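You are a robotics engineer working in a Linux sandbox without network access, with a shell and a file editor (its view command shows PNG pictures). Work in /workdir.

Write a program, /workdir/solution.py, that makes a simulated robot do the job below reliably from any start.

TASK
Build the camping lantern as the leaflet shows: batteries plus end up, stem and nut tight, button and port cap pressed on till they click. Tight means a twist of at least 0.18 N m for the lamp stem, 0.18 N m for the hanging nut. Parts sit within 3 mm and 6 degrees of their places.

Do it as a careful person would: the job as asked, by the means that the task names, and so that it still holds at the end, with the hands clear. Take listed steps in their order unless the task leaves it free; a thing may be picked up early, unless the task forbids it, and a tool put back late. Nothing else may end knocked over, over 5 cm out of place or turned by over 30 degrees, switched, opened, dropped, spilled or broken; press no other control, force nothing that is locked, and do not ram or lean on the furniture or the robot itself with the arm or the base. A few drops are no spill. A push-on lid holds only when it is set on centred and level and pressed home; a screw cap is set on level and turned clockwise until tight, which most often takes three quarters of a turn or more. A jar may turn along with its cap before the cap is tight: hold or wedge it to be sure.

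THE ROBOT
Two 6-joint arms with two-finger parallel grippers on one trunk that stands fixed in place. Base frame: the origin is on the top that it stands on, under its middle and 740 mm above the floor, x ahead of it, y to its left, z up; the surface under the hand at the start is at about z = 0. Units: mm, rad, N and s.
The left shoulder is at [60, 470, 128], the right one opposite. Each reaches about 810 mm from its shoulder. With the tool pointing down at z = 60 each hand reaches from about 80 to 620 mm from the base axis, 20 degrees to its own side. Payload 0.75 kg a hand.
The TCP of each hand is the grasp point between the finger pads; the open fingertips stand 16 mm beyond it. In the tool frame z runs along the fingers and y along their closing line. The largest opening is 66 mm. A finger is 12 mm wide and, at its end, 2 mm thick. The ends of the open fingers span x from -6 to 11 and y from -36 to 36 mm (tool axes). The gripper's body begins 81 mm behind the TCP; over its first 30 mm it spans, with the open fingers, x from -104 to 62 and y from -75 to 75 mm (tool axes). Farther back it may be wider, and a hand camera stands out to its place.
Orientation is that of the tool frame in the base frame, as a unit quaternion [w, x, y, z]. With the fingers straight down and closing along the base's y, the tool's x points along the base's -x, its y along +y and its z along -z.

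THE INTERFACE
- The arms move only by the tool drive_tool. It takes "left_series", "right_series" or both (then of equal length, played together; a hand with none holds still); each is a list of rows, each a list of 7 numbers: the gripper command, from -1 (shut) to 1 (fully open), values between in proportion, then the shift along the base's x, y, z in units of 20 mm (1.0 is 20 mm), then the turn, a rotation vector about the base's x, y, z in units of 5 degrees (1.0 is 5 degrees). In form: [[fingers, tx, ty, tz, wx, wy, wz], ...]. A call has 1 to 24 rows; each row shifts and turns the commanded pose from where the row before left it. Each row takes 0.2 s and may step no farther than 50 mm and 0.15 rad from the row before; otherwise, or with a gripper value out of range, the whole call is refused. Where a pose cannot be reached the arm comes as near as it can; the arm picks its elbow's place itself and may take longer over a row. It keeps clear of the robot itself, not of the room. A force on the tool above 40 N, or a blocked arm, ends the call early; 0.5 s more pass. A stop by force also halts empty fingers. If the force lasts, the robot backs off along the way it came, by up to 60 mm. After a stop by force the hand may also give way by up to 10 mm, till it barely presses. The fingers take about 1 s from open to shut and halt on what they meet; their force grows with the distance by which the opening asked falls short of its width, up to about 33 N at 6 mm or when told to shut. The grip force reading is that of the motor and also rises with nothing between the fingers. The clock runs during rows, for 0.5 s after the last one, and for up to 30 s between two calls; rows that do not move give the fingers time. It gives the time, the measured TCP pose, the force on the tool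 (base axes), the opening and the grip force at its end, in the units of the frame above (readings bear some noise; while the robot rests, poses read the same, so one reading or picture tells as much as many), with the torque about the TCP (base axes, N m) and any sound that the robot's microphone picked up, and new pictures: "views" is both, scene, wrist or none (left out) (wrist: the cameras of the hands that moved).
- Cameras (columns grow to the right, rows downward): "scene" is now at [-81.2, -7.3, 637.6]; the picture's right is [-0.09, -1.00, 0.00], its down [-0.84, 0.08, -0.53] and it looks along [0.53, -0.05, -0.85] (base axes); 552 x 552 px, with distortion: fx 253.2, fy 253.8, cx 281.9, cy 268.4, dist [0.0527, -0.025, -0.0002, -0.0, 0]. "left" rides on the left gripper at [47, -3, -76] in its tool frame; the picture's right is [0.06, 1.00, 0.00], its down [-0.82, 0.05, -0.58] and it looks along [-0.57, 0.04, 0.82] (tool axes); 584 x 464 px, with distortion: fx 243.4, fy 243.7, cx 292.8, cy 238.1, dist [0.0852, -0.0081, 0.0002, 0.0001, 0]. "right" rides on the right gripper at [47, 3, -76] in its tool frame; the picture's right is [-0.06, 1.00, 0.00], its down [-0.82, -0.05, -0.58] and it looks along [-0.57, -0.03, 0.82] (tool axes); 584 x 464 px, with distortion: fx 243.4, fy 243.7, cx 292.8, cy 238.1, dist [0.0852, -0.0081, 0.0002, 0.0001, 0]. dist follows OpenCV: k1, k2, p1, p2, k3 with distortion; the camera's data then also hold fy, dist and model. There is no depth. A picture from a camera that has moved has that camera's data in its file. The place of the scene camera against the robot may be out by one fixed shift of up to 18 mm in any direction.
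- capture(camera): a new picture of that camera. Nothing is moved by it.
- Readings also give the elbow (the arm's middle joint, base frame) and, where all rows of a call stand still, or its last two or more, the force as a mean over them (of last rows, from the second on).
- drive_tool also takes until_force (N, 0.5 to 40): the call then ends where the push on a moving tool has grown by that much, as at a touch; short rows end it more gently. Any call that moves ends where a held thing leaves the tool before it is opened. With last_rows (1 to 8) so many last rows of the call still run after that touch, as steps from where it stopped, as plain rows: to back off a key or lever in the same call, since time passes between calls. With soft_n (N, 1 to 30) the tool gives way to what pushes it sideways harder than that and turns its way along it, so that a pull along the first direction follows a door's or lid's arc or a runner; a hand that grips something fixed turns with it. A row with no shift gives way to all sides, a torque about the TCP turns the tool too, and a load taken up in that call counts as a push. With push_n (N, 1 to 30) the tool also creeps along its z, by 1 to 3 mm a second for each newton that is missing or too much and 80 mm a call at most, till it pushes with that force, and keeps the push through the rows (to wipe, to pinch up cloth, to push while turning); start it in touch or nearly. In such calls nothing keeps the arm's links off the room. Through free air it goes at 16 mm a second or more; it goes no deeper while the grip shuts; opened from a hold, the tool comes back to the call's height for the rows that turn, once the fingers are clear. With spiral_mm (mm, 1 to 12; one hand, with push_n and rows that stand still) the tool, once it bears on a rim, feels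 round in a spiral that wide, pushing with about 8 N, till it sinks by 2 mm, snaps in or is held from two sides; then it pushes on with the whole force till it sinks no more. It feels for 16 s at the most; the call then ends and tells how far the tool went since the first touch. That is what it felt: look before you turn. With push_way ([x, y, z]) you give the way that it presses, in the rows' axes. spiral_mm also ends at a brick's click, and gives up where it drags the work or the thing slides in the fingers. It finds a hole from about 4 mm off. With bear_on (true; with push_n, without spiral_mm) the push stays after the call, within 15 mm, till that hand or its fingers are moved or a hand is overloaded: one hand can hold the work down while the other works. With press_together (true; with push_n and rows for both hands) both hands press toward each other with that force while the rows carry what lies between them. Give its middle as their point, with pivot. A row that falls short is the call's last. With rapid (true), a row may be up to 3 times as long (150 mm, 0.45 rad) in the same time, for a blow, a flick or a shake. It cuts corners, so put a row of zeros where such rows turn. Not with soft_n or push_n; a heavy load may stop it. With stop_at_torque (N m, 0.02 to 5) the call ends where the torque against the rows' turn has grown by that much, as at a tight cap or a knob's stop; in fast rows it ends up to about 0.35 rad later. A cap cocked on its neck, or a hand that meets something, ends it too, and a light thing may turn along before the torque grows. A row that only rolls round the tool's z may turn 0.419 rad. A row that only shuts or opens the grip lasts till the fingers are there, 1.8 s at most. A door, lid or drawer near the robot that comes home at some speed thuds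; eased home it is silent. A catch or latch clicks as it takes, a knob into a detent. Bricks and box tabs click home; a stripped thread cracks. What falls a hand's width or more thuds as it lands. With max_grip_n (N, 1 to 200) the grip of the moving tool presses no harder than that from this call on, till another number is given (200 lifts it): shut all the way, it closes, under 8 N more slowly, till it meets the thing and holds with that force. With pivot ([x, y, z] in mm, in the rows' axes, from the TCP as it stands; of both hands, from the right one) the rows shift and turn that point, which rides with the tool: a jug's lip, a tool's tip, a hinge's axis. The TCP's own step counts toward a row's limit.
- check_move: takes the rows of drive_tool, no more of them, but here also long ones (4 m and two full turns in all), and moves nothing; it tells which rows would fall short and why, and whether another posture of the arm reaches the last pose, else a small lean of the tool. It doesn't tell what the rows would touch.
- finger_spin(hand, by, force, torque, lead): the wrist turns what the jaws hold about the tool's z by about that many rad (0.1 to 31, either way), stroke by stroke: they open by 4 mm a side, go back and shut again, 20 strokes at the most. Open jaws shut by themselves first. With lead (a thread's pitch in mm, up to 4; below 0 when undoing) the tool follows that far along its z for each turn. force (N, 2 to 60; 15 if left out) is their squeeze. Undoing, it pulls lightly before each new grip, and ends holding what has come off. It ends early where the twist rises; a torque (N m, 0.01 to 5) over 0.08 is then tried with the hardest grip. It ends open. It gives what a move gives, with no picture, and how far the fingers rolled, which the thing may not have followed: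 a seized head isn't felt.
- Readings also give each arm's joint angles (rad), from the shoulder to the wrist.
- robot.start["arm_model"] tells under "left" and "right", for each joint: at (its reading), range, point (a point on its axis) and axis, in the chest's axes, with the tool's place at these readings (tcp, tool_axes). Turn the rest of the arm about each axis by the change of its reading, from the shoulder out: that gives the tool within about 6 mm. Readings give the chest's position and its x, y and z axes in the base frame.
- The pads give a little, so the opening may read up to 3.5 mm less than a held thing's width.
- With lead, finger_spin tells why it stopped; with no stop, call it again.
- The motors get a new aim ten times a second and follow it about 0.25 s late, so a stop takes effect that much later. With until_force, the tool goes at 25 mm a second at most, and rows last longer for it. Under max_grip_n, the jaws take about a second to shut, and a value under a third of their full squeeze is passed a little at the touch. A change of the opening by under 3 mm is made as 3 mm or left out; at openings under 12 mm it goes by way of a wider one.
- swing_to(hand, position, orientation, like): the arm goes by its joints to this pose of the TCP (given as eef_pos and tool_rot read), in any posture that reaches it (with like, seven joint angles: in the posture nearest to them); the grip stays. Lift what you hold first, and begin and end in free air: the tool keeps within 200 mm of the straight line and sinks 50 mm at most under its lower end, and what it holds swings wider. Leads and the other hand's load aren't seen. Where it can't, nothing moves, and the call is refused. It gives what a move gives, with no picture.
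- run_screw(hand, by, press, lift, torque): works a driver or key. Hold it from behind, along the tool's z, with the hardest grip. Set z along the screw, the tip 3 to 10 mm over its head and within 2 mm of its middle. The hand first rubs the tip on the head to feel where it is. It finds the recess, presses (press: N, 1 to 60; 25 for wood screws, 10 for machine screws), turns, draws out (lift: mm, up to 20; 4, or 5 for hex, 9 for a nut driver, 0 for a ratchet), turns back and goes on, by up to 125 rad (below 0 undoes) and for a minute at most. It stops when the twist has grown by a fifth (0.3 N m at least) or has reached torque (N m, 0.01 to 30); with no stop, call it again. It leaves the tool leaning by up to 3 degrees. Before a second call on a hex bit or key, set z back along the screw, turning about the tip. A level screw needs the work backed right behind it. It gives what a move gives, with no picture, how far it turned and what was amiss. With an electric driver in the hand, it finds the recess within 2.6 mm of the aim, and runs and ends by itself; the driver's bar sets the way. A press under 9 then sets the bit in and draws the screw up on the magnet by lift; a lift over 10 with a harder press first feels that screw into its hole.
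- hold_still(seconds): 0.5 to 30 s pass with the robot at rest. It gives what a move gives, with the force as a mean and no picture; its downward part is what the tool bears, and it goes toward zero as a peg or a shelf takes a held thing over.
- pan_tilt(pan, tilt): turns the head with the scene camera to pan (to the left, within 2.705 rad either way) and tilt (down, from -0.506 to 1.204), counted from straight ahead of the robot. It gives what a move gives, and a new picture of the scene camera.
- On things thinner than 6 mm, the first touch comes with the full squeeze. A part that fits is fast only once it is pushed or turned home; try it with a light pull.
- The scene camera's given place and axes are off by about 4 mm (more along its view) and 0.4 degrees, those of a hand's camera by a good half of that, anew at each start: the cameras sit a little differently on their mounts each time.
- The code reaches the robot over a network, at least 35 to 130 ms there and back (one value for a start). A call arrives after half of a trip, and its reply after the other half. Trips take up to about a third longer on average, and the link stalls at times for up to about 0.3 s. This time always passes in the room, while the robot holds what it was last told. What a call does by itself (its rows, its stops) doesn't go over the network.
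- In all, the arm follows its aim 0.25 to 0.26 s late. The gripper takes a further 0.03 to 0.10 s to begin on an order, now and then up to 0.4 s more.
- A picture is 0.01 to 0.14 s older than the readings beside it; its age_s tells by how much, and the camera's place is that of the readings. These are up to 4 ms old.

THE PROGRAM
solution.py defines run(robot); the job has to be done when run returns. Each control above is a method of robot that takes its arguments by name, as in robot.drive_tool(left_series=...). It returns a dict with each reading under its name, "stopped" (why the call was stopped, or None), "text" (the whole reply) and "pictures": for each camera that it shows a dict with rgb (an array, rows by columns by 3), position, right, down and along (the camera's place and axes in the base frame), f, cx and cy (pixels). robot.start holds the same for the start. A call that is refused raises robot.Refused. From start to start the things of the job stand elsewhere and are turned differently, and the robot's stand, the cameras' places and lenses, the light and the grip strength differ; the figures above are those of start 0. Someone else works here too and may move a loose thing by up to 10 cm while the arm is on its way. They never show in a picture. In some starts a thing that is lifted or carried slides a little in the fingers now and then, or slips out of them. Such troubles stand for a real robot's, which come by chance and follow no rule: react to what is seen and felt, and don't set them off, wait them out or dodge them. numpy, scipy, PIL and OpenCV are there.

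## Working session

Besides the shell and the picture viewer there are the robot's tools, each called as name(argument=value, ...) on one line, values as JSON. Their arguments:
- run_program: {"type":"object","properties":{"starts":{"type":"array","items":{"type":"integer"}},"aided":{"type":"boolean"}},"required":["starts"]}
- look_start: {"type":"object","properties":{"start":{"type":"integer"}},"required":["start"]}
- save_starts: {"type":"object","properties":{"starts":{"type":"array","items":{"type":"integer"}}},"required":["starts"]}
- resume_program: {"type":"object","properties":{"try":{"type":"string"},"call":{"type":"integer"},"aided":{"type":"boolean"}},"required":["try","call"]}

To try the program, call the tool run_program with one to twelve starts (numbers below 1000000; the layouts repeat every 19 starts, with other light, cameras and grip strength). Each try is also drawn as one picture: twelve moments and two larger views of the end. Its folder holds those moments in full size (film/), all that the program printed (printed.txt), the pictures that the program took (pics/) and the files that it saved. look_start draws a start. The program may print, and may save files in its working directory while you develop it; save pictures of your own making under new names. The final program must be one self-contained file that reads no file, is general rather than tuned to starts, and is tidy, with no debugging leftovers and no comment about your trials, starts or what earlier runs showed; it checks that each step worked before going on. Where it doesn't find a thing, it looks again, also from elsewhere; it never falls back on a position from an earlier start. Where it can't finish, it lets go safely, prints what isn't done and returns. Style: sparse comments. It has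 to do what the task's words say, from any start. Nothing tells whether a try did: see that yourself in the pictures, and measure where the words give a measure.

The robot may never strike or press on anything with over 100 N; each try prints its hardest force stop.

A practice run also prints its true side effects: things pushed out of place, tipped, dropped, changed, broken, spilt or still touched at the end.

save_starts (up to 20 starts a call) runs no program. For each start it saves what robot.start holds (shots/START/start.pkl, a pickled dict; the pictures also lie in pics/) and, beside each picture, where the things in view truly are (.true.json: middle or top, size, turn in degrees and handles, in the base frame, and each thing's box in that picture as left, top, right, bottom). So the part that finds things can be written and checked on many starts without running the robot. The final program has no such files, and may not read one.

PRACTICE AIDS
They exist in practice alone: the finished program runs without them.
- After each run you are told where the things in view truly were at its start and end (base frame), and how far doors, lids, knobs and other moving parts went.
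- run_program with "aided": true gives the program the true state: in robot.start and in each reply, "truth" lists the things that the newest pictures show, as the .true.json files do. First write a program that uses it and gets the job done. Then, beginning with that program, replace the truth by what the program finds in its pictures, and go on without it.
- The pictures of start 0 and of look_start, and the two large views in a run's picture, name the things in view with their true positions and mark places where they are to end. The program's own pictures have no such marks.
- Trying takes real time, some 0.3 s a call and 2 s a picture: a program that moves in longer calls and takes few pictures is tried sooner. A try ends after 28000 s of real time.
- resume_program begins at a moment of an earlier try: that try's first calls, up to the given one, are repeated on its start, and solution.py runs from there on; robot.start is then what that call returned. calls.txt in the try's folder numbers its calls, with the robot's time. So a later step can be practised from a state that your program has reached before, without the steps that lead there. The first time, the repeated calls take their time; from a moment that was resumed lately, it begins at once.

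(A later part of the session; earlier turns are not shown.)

run_program(starts=[141,46,143,129,134,137,151,140,130,131], aided=true)

```text
start 141: the program ran to its end; ended at 366 s after 194 calls; force stops 0; side effects: none; picture: runs/052_start141/film.png
truly, at the start (base frame, mm): lantern base middle [218.0, -64.0, 50.0], turned 30.0 degrees; large battery middle [335.0, 142.0, 25.0], turned 40.0 degrees; guard rod middle [215.0, 266.0, 88.0], turned -89.0 degrees; large battery middle [421.0, -12.0, 25.0], turned 60.0 degrees; guard rod middle [258.0, 267.0, 88.0], turned -89.0 degrees; large battery middle [171.0, 132.0, 25.0], turned -79.0 degrees; guard rod middle [301.0, 268.0, 88.0], turned -89.0 degrees; large battery middle [494.0, 284.0, 25.0], turned 106.0 degrees; guard rod middle [344.0, 268.0, 88.0], turned -89.0 degrees; battery cover middle [274.0, 403.0, 23.0], turned 42.0 degrees; diffuser tube middle [397.0, 94.0, 37.0], turned -145.0 degrees; globe seal middle [195.0, -286.0, 4.0], turned -55.0 degrees; lantern globe middle [538.0, -253.0, 50.0], turned -83.0 degrees; reflector disc middle [321.0, -296.0, 12.0], turned 87.0 degrees; lantern hood middle [473.0, -426.0, 20.0], turned 5.0 degrees; lamp stem middle [400.0, 269.0, 76.0], turned -89.0 degrees
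truly, at the end (base frame, mm): lantern base middle [180.0, -32.0, 50.0], turned 33.0 degrees; large battery middle [335.0, 142.0, 25.0], turned 40.0 degrees; guard rod middle [215.0, 266.0, 88.0], turned -89.0 degrees; large battery middle [421.0, -12.0, 25.0], turned 60.0 degrees; guard rod middle [258.0, 267.0, 88.0], turned -89.0 degrees; large battery middle [171.0, 132.0, 25.0], turned -79.0 degrees; guard rod middle [301.0, 268.0, 88.0], turned -89.0 degrees; large battery middle [494.0, 284.0, 25.0], turned 106.0 degrees; guard rod middle [344.0, 268.0, 88.0], turned -89.0 degrees; battery cover middle [274.0, 403.0, 23.0], turned 42.0 degrees; diffuser tube middle [397.0, 94.0, 37.0], turned -145.0 degrees; globe seal middle [195.0, -286.0, 4.0], turned -55.0 degrees; lantern globe middle [538.0, -253.0, 50.0], turned -83.0 degrees; reflector disc middle [321.0, -296.0, 12.0], turned 87.0 degrees; lantern hood middle [473.0, -426.0, 20.0], turned 5.0 degrees; lamp stem middle [400.0, 269.0, 76.0], turned -89.0 degrees
51 move base [176. -17.  -0.]
173 install cap TROUBLE the cap did not click
END 194
MARK 194

start 46: the program ran to its end; ended at 332 s after 176 calls; force stops 0; side effects: none; picture: runs/052_start46/film.png
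truly, at the start (base frame, mm): lantern base middle [218.0, -64.0, 50.0], turned 30.0 degrees; large battery middle [335.0, 142.0, 25.0], turned 40.0 degrees; guard rod middle [215.0, 266.0, 88.0], turned -89.0 degrees; large battery middle [421.0, -12.0, 25.0], turned 60.0 degrees; guard rod middle [258.0, 267.0, 88.0], turned -89.0 degrees; large battery middle [171.0, 132.0, 25.0], turned -79.0 degrees; guard rod middle [301.0, 268.0, 88.0], turned -89.0 degrees; large battery middle [494.0, 284.0, 25.0], turned 106.0 degrees; guard rod middle [344.0, 268.0, 88.0], turned -89.0 degrees; battery cover middle [274.0, 403.0, 23.0], turned 42.0 degrees; diffuser tube middle [397.0, 94.0, 37.0], turned -145.0 degrees; globe seal middle [195.0, -286.0, 4.0], turned -55.0 degrees; lantern globe middle [538.0, -253.0, 50.0], turned -83.0 degrees; reflector disc middle [321.0, -296.0, 12.0], turned 87.0 degrees; lantern hood middle [473.0, -426.0, 20.0], turned 5.0 degrees; lamp stem middle [400.0, 269.0, 76.0], turned -89.0 degrees
truly, at the end (base frame, mm): lantern base middle [196.0, -33.0, 50.0], turned 34.0 degrees; large battery middle [335.0, 142.0, 25.0], turned 40.0 degrees; guard rod middle [215.0, 266.0, 88.0], turned -89.0 degrees; large battery middle [421.0, -12.0, 25.0], turned 60.0 degrees; guard rod middle [258.0, 267.0, 88.0], turned -89.0 degrees; large battery middle [171.0, 132.0, 25.0], turned -79.0 degrees; guard rod middle [301.0, 268.0, 88.0], turned -89.0 degrees; large battery middle [494.0, 284.0, 25.0], turned 106.0 degrees; guard rod middle [344.0, 268.0, 88.0], turned -89.0 degrees; battery cover middle [274.0, 403.0, 23.0], turned 42.0 degrees; diffuser tube middle [397.0, 94.0, 37.0], turned -145.0 degrees; globe seal middle [195.0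, -286.0, 4.0], turned -55.0 degrees; lantern globe middle [538.0, -253.0, 50.0], turned -83.0 degrees; reflector disc middle [321.0, -296.0, 12.0], turned 87.0 degrees; lantern hood middle [473.0, -426.0, 20.0], turned 5.0 degrees; lamp stem middle [400.0, 269.0, 76.0], turned -89.0 degrees
52 move base [184. -20.  -0.]
115 pick l cap 4 50 TROUBLE the cap is not where it was
END 176
MARK 176

start 143: the program ran to its end; ended at 1480 s after 760 calls; force stops 0; side effects: none; picture: runs/052_start143/film.png
truly, at the start (base frame, mm): lantern base middle [307.0, -18.0, 50.0], turned -108.0 degrees; large battery middle [133.0, 95.0, 25.0], turned 69.0 degrees; guard rod middle [218.0, 299.0, 88.0], turned -94.0 degrees; large battery middle [206.0, 371.0, 25.0], turned -41.0 degrees; guard rod middle [260.0, 296.0, 88.0], turned -94.0 degrees; large battery middle [346.0, 420.0, 25.0], turned 15.0 degrees; guard rod middle [303.0, 293.0, 88.0], turned -94.0 degrees; large battery middle [229.0, -137.0, 25.0], turned 103.0 degrees; guard rod middle [346.0, 289.0, 88.0], turned -94.0 degrees; battery cover middle [355.0, 178.0, 23.0], turned -93.0 degrees; diffuser tube middle [112.0, 275.0, 37.0], turned 37.0 degrees; globe seal middle [78.0, -239.0, 4.0], turned 20.0 degrees; lantern globe middle [385.0, -198.0, 50.0], turned -91.0 degrees; reflector disc middle [265.0, -240.0, 12.0], turned -83.0 degrees; lantern hood middle [491.0, -358.0, 20.0], turned -19.0 degrees; lamp stem middle [402.0, 285.0, 76.0], turned -94.0 degrees
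truly, at the end (base frame, mm): lantern base middle [173.0, -16.0, 50.0], turned -110.0 degrees; large battery middle [164.0, -13.0, 37.0], turned 110.0 degrees; guard rod middle [218.0, 299.0, 88.0], turned -94.0 degrees; large battery middle [182.0, -50.0, 37.0], turned -121.0 degrees; guard rod middle [260.0, 296.0, 88.0], turned -94.0 degrees; large battery middle [218.0, -33.0, 37.0], turned -92.0 degrees; guard rod middle [303.0, 293.0, 88.0], turned -94.0 degrees; large battery middle [201.0, 5.0, 37.0], turned 121.0 degrees; guard rod middle [346.0, 289.0, 88.0], turned -94.0 degrees; battery cover middle [355.0, 178.0, 23.0], turned -93.0 degrees; diffuser tube middle [112.0, 275.0, 37.0], turned 37.0 degrees; globe seal middle [78.0, -239.0, 4.0], turned 20.0 degrees; lantern globe middle [385.0, -198.0, 50.0], turned -91.0 degrees; reflector disc middle [265.0, -240.0, 12.0], turned -83.0 degrees; lantern hood middle [491.0, -358.0, 20.0], turned -19.0 degrees; lamp stem middle [402.0, 285.0, 76.0], turned -94.0 degrees
62 move battery [130. 162.   0.]
85 move base [186. -18.  -0.]
284 TEST DROP battery (0, 0)
288 install battery TROUBLE test drop
321 TEST DROP battery (4, 0)
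327 install battery TROUBLE test drop
342 confirm l battery TROUBLE the battery fell off
456 TEST DROP battery (15, 10)
461 install battery TROUBLE test drop
487 move battery [141.  -4.  53.]
496 shove battery (True, array([160., -39.,  53.]))
496 install battery TROUBLE the battery is hard to get at
503 move battery [161. -42.  53.]
519 shove battery (True, array([171.,  -2.,  53.]))
519 install battery TROUBLE the battery is hard to get at
536 pick l battery 268 50 TROUBLE the battery slipped in the fingers
607 hunt battery TROUBLE the battery is nowhere to be seen
680 hunt battery TROUBLE the battery is nowhere to be seen
END 760
MARK 760

start 129: the program ran to its end; ended at 2353 s after 1099 calls; force stops 0; side effects: none; picture: runs/052_start129/film.png
truly, at the start (base frame, mm): lantern base middle [304.0, 111.0, 50.0], turned -177.0 degrees; large battery middle [101.0, 65.0, 25.0], turned 30.0 degrees; guard rod middle [189.0, 404.0, 88.0], turned -84.0 degrees; large battery middle [444.0, 117.0, 25.0], turned -18.0 degrees; guard rod middle [234.0, 406.0, 88.0], turned -84.0 degrees; large battery middle [166.0, 70.0, 25.0], turned 81.0 degrees; guard rod middle [275.0, 413.0, 88.0], turned -84.0 degrees; large battery middle [490.0, 435.0, 25.0], turned -151.0 degrees; guard rod middle [317.0, 417.0, 88.0], turned -84.0 degrees; battery cover middle [299.0, 285.0, 23.0], turned -44.0 degrees; diffuser tube middle [187.0, 147.0, 37.0], turned 115.0 degrees; globe seal middle [309.0, -125.0, 4.0], turned 66.0 degrees; lantern globe middle [444.0, -77.0, 50.0], turned 11.0 degrees; reflector disc middle [158.0, -221.0, 12.0], turned 62.0 degrees; lantern hood middle [540.0, -244.0, 20.0], turned -161.0 degrees; lamp stem middle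 [373.0, 423.0, 76.0], turned -84.0 degrees
truly, at the end (base frame, mm): lantern base middle [258.0, 54.0, 50.0], turned 150.0 degrees; large battery middle [101.0, 65.0, 25.0], turned 30.0 degrees; guard rod middle [189.0, 404.0, 88.0], turned -84.0 degrees; large battery middle [444.0, 117.0, 25.0], turned -18.0 degrees; guard rod middle [234.0, 406.0, 88.0], turned -84.0 degrees; large battery middle [134.0, -100.0, 25.0], turned 82.0 degrees; guard rod middle [275.0, 413.0, 88.0], turned -84.0 degrees; large battery middle [202.0, 47.0, 67.0], turned 179.0 degrees; guard rod middle [317.0, 417.0, 88.0], turned -84.0 degrees; battery cover middle [299.0, 285.0, 23.0], turned -44.0 degrees; diffuser tube middle [150.0, 205.0, 37.0], turned 124.0 degrees; globe seal middle [309.0, -125.0, 4.0], turned 66.0 degrees; lantern globe middle [444.0, -77.0, 50.0], turned 11.0 degrees; reflector disc middle [158.0, -221.0, 12.0], turned 62.0 degrees; lantern hood middle [540.0, -244.0, 20.0], turned -161.0 degrees; lamp stem middle [373.0, 423.0, 76.0], turned -84.0 degrees
59 move diffuser [150. 203.   0.]
96 move battery [ 130. -102.    0.]
118 move base [244.  36.  -0.]
136 TEST DROP button (0, 0)
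139 install button TROUBLE test drop
186 TEST DROP cap (0, 0)
190 install cap TROUBLE test drop
235 confirm r cap TROUBLE the cap fell off
288 install cap TROUBLE the cap did not click
329 TEST DROP battery (14, 14)
333 install battery TROUBLE test drop
413 hunt battery TROUBLE the battery is nowhere to be seen
478 hunt battery TROUBLE the battery is nowhere to be seen
547 hunt battery TROUBLE the battery is nowhere to be seen
626 hunt battery TROUBLE the battery is nowhere to be seen
688 hunt battery TROUBLE the battery is nowhere to be seen
775 hunt battery TROUBLE the battery is nowhere to be seen
853 hunt battery TROUBLE the battery is nowhere to be seen
905 hunt battery TROUBLE the battery is nowhere to be seen
976 hunt battery TROUBLE the battery is nowhere to be seen
1039 hunt battery TROUBLE the battery is nowhere to be seen
1098 hunt battery TROUBLE the battery is nowhere to be seen
Stopped because the battery is nowhere to be seen. Not done: battery, battery, battery, battery, last check of the rods.
END 1099
MARK 1099

start 134: the program ran to its end; ended at 1587 s after 732 calls; force stops 0; side effects: none; picture: runs/052_start134/film.png
truly, at the start (base frame, mm): lantern base middle [188.0, -11.0, 50.0], turned -43.0 degrees; large battery middle [328.0, -215.0, 25.0], turned -156.0 degrees; guard rod middle [320.0, 348.0, 88.0], turned -80.0 degrees; large battery middle [122.0, 197.0, 25.0], turned 13.0 degrees; guard rod middle [362.0, 356.0, 88.0], turned -80.0 degrees; large battery middle [290.0, 272.0, 25.0], turned -177.0 degrees; guard rod middle [405.0, 364.0, 88.0], turned -80.0 degrees; large battery middle [348.0, 287.0, 25.0], turned -30.0 degrees; guard rod middle [447.0, 372.0, 88.0], turned -80.0 degrees; battery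 cover middle [393.0, 185.0, 23.0], turned -19.0 degrees; diffuser tube middle [106.0, 257.0, 37.0], turned 58.0 degrees; globe seal middle [443.0, -160.0, 4.0], turned 2.0 degrees; lantern globe middle [572.0, -185.0, 50.0], turned -9.0 degrees; reflector disc middle [372.0, -8.0, 12.0], turned -151.0 degrees; lantern hood middle [597.0, -352.0, 20.0], turned 158.0 degrees; lamp stem middle [502.0, 382.0, 76.0], turned -80.0 degrees
truly, at the end (base frame, mm): lantern base middle [188.0, -11.0, 50.0], turned -43.0 degrees; large battery middle [328.0, -215.0, 25.0], turned -156.0 degrees; guard rod middle [320.0, 348.0, 88.0], turned -80.0 degrees; large battery middle [122.0, 197.0, 25.0], turned 13.0 degrees; guard rod middle [362.0, 356.0, 88.0], turned -80.0 degrees; large battery middle [290.0, 272.0, 25.0], turned -177.0 degrees; guard rod middle [405.0, 364.0, 88.0], turned -80.0 degrees; large battery middle [348.0, 287.0, 25.0], turned -30.0 degrees; guard rod middle [447.0, 372.0, 88.0], turned -80.0 degrees; battery cover middle [393.0, 185.0, 23.0], turned -19.0 degrees; diffuser tube middle [106.0, 257.0, 37.0], turned 58.0 degrees; globe seal middle [443.0, -160.0, 4.0], turned 2.0 degrees; lantern globe middle [572.0, -185.0, 50.0], turned -9.0 degrees; reflector disc middle [372.0, -8.0, 12.0], turned -151.0 degrees; lantern hood middle [597.0, -352.0, 20.0], turned 158.0 degrees; lamp stem middle [502.0, 382.0, 76.0], turned -80.0 degrees
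49 TEST DROP button (8, 20)
55 install button TROUBLE test drop
125 hunt button TROUBLE the button is nowhere to be seen
183 hunt button TROUBLE the button is nowhere to be seen
241 hunt button TROUBLE the button is nowhere to be seen
300 hunt button TROUBLE the button is nowhere to be seen
357 hunt button TROUBLE the button is nowhere to be seen
418 hunt button TROUBLE the button is nowhere to be seen
483 hunt button TROUBLE the button is nowhere to be seen
546 hunt button TROUBLE the button is nowhere to be seen
612 hunt button TROUBLE the button is nowhere to be seen
670 hunt button TROUBLE the button is nowhere to be seen
731 hunt button TROUBLE the button is nowhere to be seen
Stopped because the button is nowhere to be seen. Not done: button, cap, battery, battery, battery, battery, last check of the rods.
END 732
MARK 732

start 137: the program ran to its end; ended at 1831 s after 1222 calls; force stops 0; side effects: none; picture: runs/052_start137/film.png
truly, at the start (base frame, mm): lantern base middle [232.0, -30.0, 50.0], turned -94.0 degrees; large battery middle [345.0, -108.0, 25.0], turned 90.0 degrees; guard rod middle [228.0, 303.0, 88.0], turned -92.0 degrees; large battery middle [366.0, 413.0, 25.0], turned -43.0 degrees; guard rod middle [271.0, 301.0, 88.0], turned -92.0 degrees; large battery middle [417.0, 225.0, 25.0], turned -116.0 degrees; guard rod middle [314.0, 300.0, 88.0], turned -92.0 degrees; large battery middle [185.0, 169.0, 25.0], turned -29.0 degrees; guard rod middle [357.0, 298.0, 88.0], turned -92.0 degrees; battery cover middle [286.0, 120.0, 23.0], turned 13.0 degrees; diffuser tube middle [441.0, 410.0, 37.0], turned 179.0 degrees; globe seal middle [-25.0, -219.0, 4.0], turned -15.0 degrees; lantern globe middle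 [461.0, -298.0, 50.0], turned -24.0 degrees; reflector disc middle [227.0, -300.0, 12.0], turned -115.0 degrees; lantern hood middle [429.0, -449.0, 20.0], turned -83.0 degrees; lamp stem middle [413.0, 296.0, 76.0], turned -92.0 degrees
truly, at the end (base frame, mm): lantern base middle [165.0, -18.0, 50.0], turned -95.0 degrees; large battery middle [345.0, -108.0, 25.0], turned 90.0 degrees; guard rod middle [228.0, 303.0, 88.0], turned -92.0 degrees; large battery middle [366.0, 413.0, 25.0], turned -43.0 degrees; guard rod middle [271.0, 301.0, 88.0], turned -92.0 degrees; large battery middle [417.0, 225.0, 25.0], turned -116.0 degrees; guard rod middle [314.0, 300.0, 88.0], turned -92.0 degrees; large battery middle [185.0, 169.0, 25.0], turned -29.0 degrees; guard rod middle [357.0, 298.0, 88.0], turned -92.0 degrees; battery cover middle [286.0, 120.0, 23.0], turned 13.0 degrees; diffuser tube middle [441.0, 410.0, 37.0], turned 179.0 degrees; globe seal middle [-25.0, -219.0, 4.0], turned -15.0 degrees; lantern globe middle [461.0, -298.0, 50.0], turned -24.0 degrees; reflector disc middle [227.0, -300.0, 12.0], turned -115.0 degrees; lantern hood middle [429.0, -449.0, 20.0], turned -83.0 degrees; lamp stem middle [413.0, 296.0, 76.0], turned -92.0 degrees
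50 move base [180. -18.  -0.]
121 TEST DROP cap (-14, 22)
126 install cap TROUBLE test drop
251 hunt cap TROUBLE the cap is nowhere to be seen
454 hunt cap TROUBLE the cap is nowhere to be seen
546 hunt cap TROUBLE the cap is nowhere to be seen
699 hunt cap TROUBLE the cap is nowhere to be seen
780 hunt cap TROUBLE the cap is nowhere to be seen
934 hunt cap TROUBLE the cap is nowhere to be seen
1009 pick l cap 331 50 TROUBLE the cap is not where it was
1091 hunt cap TROUBLE the cap is nowhere to be seen
1113 pick l cap 179 -30 TROUBLE the cap is not where it was
1194 hunt cap TROUBLE the right arm fell short
1220 pick l cap 182 -30 TROUBLE the left arm fell short
Stopped because the left arm fell short. Not done: cap, battery, battery, battery, battery, last check of the rods.
END 1222
MARK 1222

start 151: the program ran to its end; ended at 126 s after 83 calls; force stops 0; side effects: none; picture: runs/052_start151/film.png
truly, at the start (base frame, mm): lantern base middle [327.0, -6.0, 50.0], turned -80.0 degrees; large battery middle [325.0, -144.0, 25.0], turned -106.0 degrees; guard rod middle [281.0, 393.0, 88.0], turned -86.0 degrees; large battery middle [587.0, 415.0, 25.0], turned -174.0 degrees; guard rod middle [324.0, 396.0, 88.0], turned -86.0 degrees; large battery middle [453.0, 304.0, 25.0], turned 148.0 degrees; guard rod middle [367.0, 399.0, 88.0], turned -86.0 degrees; large battery middle [340.0, 272.0, 25.0], turned -71.0 degrees; guard rod middle [410.0, 402.0, 88.0], turned -86.0 degrees; battery cover middle [356.0, 164.0, 23.0], turned -137.0 degrees; diffuser tube middle [152.0, 294.0, 37.0], turned 82.0 degrees; globe seal middle [139.0, -194.0, 4.0], turned 108.0 degrees; lantern globe middle [244.0, -397.0, 50.0], turned -149.0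 degrees; reflector disc middle [351.0, -228.0, 12.0], turned -99.0 degrees; lantern hood middle [521.0, -370.0, 20.0], turned -69.0 degrees; lamp stem middle [466.0, 406.0, 76.0], turned -86.0 degrees
truly, at the end (base frame, mm): lantern base middle [327.0, -6.0, 50.0], turned -80.0 degrees; large battery middle [325.0, -144.0, 25.0], turned -106.0 degrees; guard rod middle [281.0, 393.0, 88.0], turned -86.0 degrees; large battery middle [587.0, 415.0, 25.0], turned -174.0 degrees; guard rod middle [324.0, 396.0, 88.0], turned -86.0 degrees; large battery middle [453.0, 304.0, 25.0], turned 148.0 degrees; guard rod middle [367.0, 399.0, 88.0], turned -86.0 degrees; large battery middle [340.0, 272.0, 25.0], turned -71.0 degrees; guard rod middle [410.0, 402.0, 88.0], turned -86.0 degrees; battery cover middle [356.0, 164.0, 23.0], turned -137.0 degrees; diffuser tube middle [152.0, 294.0, 37.0], turned 82.0 degrees; globe seal middle [139.0, -194.0, 4.0], turned 108.0 degrees; lantern globe middle [235.0, -358.0, 50.0], turned -148.0 degrees; reflector disc middle [351.0, -228.0, 12.0], turned -99.0 degrees; lantern hood middle [521.0, -370.0, 20.0], turned -69.0 degrees; lamp stem middle [466.0, 406.0, 76.0], turned -86.0 degrees
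81 lay_aside r 
END 83
MARK 83

start 140: the program ran to its end; ended at 106 s after 51 calls; force stops 0; side effects: none; picture: runs/052_start140/film.png
truly, at the start (base frame, mm): lantern base middle [341.0, -94.0, 50.0], turned 79.0 degrees; large battery middle [382.0, 63.0, 25.0], turned -63.0 degrees; guard rod middle [287.0, 349.0, 88.0], turned -102.0 degrees; large battery middle [244.0, 242.0, 25.0], turned 97.0 degrees; guard rod middle [329.0, 341.0, 88.0], turned -102.0 degrees; large battery middle [230.0, 35.0, 25.0], turned -9.0 degrees; guard rod middle [371.0, 332.0, 88.0], turned -102.0 degrees; large battery middle [425.0, 231.0, 25.0], turned -60.0 degrees; guard rod middle [413.0, 323.0, 88.0], turned -102.0 degrees; battery cover middle [91.0, 148.0, 23.0], turned 70.0 degrees; diffuser tube middle [331.0, 442.0, 37.0], turned -175.0 degrees; globe seal middle [188.0, -94.0, 4.0], turned 137.0 degrees; lantern globe middle [537.0, -239.0, 50.0], turned 172.0 degrees; reflector disc middle [227.0, -499.0, 12.0], turned -155.0 degrees; lantern hood middle [566.0, -395.0, 20.0], turned 108.0 degrees; lamp stem middle [468.0, 312.0, 76.0], turned -102.0 degrees
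truly, at the end (base frame, mm): lantern base middle [341.0, -94.0, 50.0], turned 79.0 degrees; large battery middle [382.0, 63.0, 25.0], turned -63.0 degrees; guard rod middle [287.0, 349.0, 88.0], turned -102.0 degrees; large battery middle [244.0, 242.0, 25.0], turned 97.0 degrees; guard rod middle [329.0, 341.0, 88.0], turned -102.0 degrees; large battery middle [230.0, 35.0, 25.0], turned -9.0 degrees; guard rod middle [371.0, 332.0, 88.0], turned -102.0 degrees; large battery middle [425.0, 231.0, 25.0], turned -60.0 degrees; guard rod middle [413.0, 323.0, 88.0], turned -102.0 degrees; battery cover middle [91.0, 148.0, 23.0], turned 70.0 degrees; diffuser tube middle [331.0, 442.0, 37.0], turned -175.0 degrees; globe seal middle [188.0, -94.0, 4.0], turned 137.0 degrees; lantern globe middle [446.0, -259.0, 50.0], turned 172.0 degrees; reflector disc middle [227.0, -499.0, 12.0], turned -155.0 degrees; lantern hood middle [566.0, -395.0, 20.0], turned 108.0 degrees; lamp stem middle [468.0, 312.0, 76.0], turned -102.0 degrees
50 lay_aside r 
END 51
MARK 51

start 130: the program ran to its end; ended at 2769 s after 1636 calls; force stops 0; side effects: none; picture: runs/052_start130/film.png
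truly, at the start (base frame, mm): lantern base middle [283.0, 62.0, 50.0], turned -82.0 degrees; large battery middle [400.0, 188.0, 25.0], turned -29.0 degrees; guard rod middle [308.0, 424.0, 88.0], turned -83.0 degrees; large battery middle [226.0, 422.0, 25.0], turned 129.0 degrees; guard rod middle [351.0, 429.0, 88.0], turned -83.0 degrees; large battery middle [113.0, 200.0, 25.0], turned -153.0 degrees; guard rod middle [393.0, 434.0, 88.0], turned -83.0 degrees; large battery middle [344.0, 364.0, 25.0], turned -151.0 degrees; guard rod middle [436.0, 439.0, 88.0], turned -83.0 degrees; battery cover middle [291.0, 224.0, 23.0], turned -95.0 degrees; diffuser tube middle [201.0, 515.0, 37.0], turned -176.0 degrees; globe seal middle [123.0, -78.0, 4.0], turned 39.0 degrees; lantern globe middle [262.0, -334.0, 50.0], turned 175.0 degrees; reflector disc middle [362.0, -116.0, 12.0], turned -180.0 degrees; lantern hood middle [447.0, -277.0, 20.0], turned -179.0 degrees; lamp stem middle [492.0, 445.0, 76.0], turned -83.0 degrees
truly, at the end (base frame, mm): lantern base middle [226.0, 35.0, 50.0], turned -85.0 degrees; guard rod middle [211.0, -5.0, 100.0], turned 158.0 degrees; guard rod middle [205.0, 71.0, 100.0], turned -122.0 degrees; guard rod middle [280.0, 78.0, 100.0], turned 157.0 degrees; battery cover middle [246.0, 37.0, 65.0], turned -125.0 degrees; diffuser tube middle [245.0, 36.0, 125.0], turned -30.0 degrees; globe seal middle [245.0, 37.0, 74.0], turned -67.0 degrees; lantern globe middle [245.0, 36.0, 128.0], turned -154.0 degrees; reflector disc middle [246.0, 37.0, 183.0], turned -168.0 degrees; lantern hood middle [246.0, 37.0, 192.0], turned -139.0 degrees; lamp stem middle [246.0, 37.0, 156.0], turned 149.0 degrees; hanging nut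 middle [246.0, 37.0, 234.0], turned -149.0 degrees; dimmer button middle [160.0, 47.0, 51.0], turned 64.0 degrees; port cap middle [163.0, 9.0, 50.0], turned 178.0 degrees; rod holder middle [401.0, 435.0, 18.0], turned -83.0 degrees
51 move base [242.  38.  -0.]
56 pick l button -55 10 TROUBLE the button is not where it was
487 TEST DROP cover (0, 0)
490 install cover TROUBLE test drop
519 TEST DROP stem (0, 0)
522 install stem TROUBLE test drop
629 TEST DROP seal (0, 0)
  633 drive_tool heard: thud
633 install seal TROUBLE test drop
696 hunt seal TROUBLE the seal is nowhere to be seen
749 TEST DROP diffuser (0, 0)
  752 drive_tool heard: thud
752 install diffuser TROUBLE test drop
1632 SWAYS 1.1 0.6 0.6 0.6
END 1636
MARK 1636

start 131: the program ran to its end; ended at 2473 s after 1453 calls; force stops 0; side effects: none; picture: runs/052_start131/film.png
truly, at the start (base frame, mm): lantern base middle [336.0, -120.0, 50.0], turned -90.0 degrees; large battery middle [151.0, 327.0, 25.0], turned -13.0 degrees; guard rod middle [263.0, 248.0, 88.0], turned -92.0 degrees; large battery middle [198.0, 193.0, 25.0], turned 158.0 degrees; guard rod middle [306.0, 246.0, 88.0], turned -92.0 degrees; large battery middle [446.0, 154.0, 25.0], turned -144.0 degrees; guard rod middle [349.0, 245.0, 88.0], turned -92.0 degrees; large battery middle [404.0, 13.0, 25.0], turned 141.0 degrees; guard rod middle [392.0, 243.0, 88.0], turned -92.0 degrees; battery cover middle [305.0, 122.0, 23.0], turned -79.0 degrees; diffuser tube middle [157.0, -36.0, 37.0], turned 56.0 degrees; globe seal middle [170.0, -345.0, 4.0], turned 177.0 degrees; lantern globe middle [407.0, -332.0, 50.0], turned -115.0 degrees; reflector disc middle [273.0, -425.0, 12.0], turned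 -91.0 degrees; lantern hood middle [581.0, -409.0, 20.0], turned 174.0 degrees; lamp stem middle [448.0, 241.0, 76.0], turned -92.0 degrees
truly, at the end (base frame, mm): lantern base middle [170.0, -32.0, 50.0], turned -68.0 degrees; guard rod middle [168.0, -74.0, 100.0], turned -143.0 degrees; guard rod middle [139.0, -3.0, 100.0], turned -100.0 degrees; guard rod middle [210.0, 26.0, 100.0], turned 169.0 degrees; battery cover middle [189.0, -25.0, 65.0], turned -92.0 degrees; diffuser tube middle [189.0, -25.0, 125.0], turned 55.0 degrees; globe seal middle [189.0, -25.0, 74.0], turned 55.0 degrees; lantern globe middle [189.0, -25.0, 128.0], turned -75.0 degrees; lantern hood middle [188.0, -24.0, 192.0], turned -138.0 degrees; hanging nut middle [189.0, -24.0, 234.0], turned -125.0 degrees; dimmer button middle [103.0, -40.0, 51.0], turned -99.0 degrees; port cap middle [118.0, -75.0, 50.0], turned -15.0 degrees; rod holder middle [356.0, 246.0, 18.0], turned -92.0 degrees
56 move diffuser [ 151. -200.    0.]
90 move nut [ 211. -217.   16.]
113 move base [181. -16.  -0.]
847 TEST DROP globe (0, 0)
  851 drive_tool heard: thud
851 install globe TROUBLE test drop
928 hunt globe TROUBLE the globe is nowhere to be seen
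1227 TEST DROP reflector (0, 0)
1231 install reflector TROUBLE test drop
1263 TEST DROP hood (0, 0)
1267 install hood TROUBLE test drop
1298 TEST DROP nut (0, 0)
1301 install nut TROUBLE test drop
1449 SWAYS 0.9 1.1 0.4 1.3
END 1453
MARK 1453
```

```bash
cd /workdir; ls; ls runs keep dev; wc -l src/*.py dev/lantern.py; df -h /workdir | tail -1
```

```text
build.py
dev
keep
pics
runs
shots
solution.py
src
start0
v
dev:
__pycache__
ba.py
ba004.pkl
dbg.py
devjob.py
ecc.py
ed.py
g.py
geo0.py
gl.py
jd.py
k0.py
lag.py
lantern.py
lay.py
lg.py
mv.py
see.py
sheet.py
sol_full.py
sol_test.py
surv.py
survall.py
v0.py

keep:
lantern_049.py

runs:
002_start1
003_start0
004_start0
005_start2
006_start2
007_start0
007_start1
007_start2
007_start3
007_start4
007_start5
007_start6
007_start7
007_start8
007_start9
008_start1
009_start1
010_start1
011_start1
012_start1
013_start1
014_start1
015_start1
016_start1
017_start1
018_start1
019_start1
020_start1
021_start1
022_start20
022_start39
023_start20
024_start20
025_start20
026_start20
027_start20
028_start20
029_start20
030_start20
031_start20
032_start20
033_start20
034_start20
035_start10
035_start11
035_start12
035_start13
035_start14
035_start15
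035_start16
035_start17
035_start18
036_start0
036_start12
036_start13
036_start18
036_start2
036_start4
036_start7
036_start8
037_start0
037_start13
037_start18
037_start2
037_start3
037_start5
037_start6
037_start7
038_start100
038_start101
038_start102
038_start103
038_start19
038_start22
038_start24
038_start27
038_start28
038_start31
038_start32
038_start36
039_start104
039_start105
039_start106
039_start107
039_start21
039_start25
039_start26
039_start29
039_start30
039_start33
039_start34
039_start46
040_start108
040_start109
040_start110
040_start111
040_start23
040_start37
040_start40
040_start45
040_start48
040_start53
040_start55
040_start65
041_start35
041_start38
041_start41
041_start43
041_start47
041_start50
041_start51
041_start56
041_start58
041_start59
041_start72
041_start74
042_start41
042_start50
042_start51
042_start58
042_start59
042_start74
043_start41
043_start50
043_start51
043_start58
043_start59
043_start74
044_start41
044_start50
044_start58
044_start59
045_start114
045_start115
045_start116
045_start117
045_start118
045_start119
045_start120
045_start121
045_start122
045_start123
045_start124
045_start125
046_start126
046_start127
046_start128
046_start129
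046_start130
046_start131
046_start132
046_start133
046_start134
046_start135
046_start136
046_start137
047_start138
047_start139
048_start126
048_start129
048_start134
048_start137
049_start140
049_start141
049_start142
049_start143
049_start144
049_start145
049_start146
049_start147
049_start148
049_start149
049_start150
049_start151
050_start141
051_start103
051_start141
051_start143
051_start19
051_start27
051_start36
051_start46
051_start8
052_start129
052_start130
052_start131
052_start134
052_start137
052_start140
052_start141
052_start143
052_start151
052_start46
   123 src/a_geom.py
   188 src/b_shapes.py
   157 src/c_vision.py
   373 src/d_world.py
   363 src/e_arm.py
   165 src/f_job.py
   330 src/g_skills.py
   512 src/h_build.py
    14 src/i_run.py
  2225 dev/lantern.py
  4450 total
/dev/vda        252G  4.1G   78G   6% /
```

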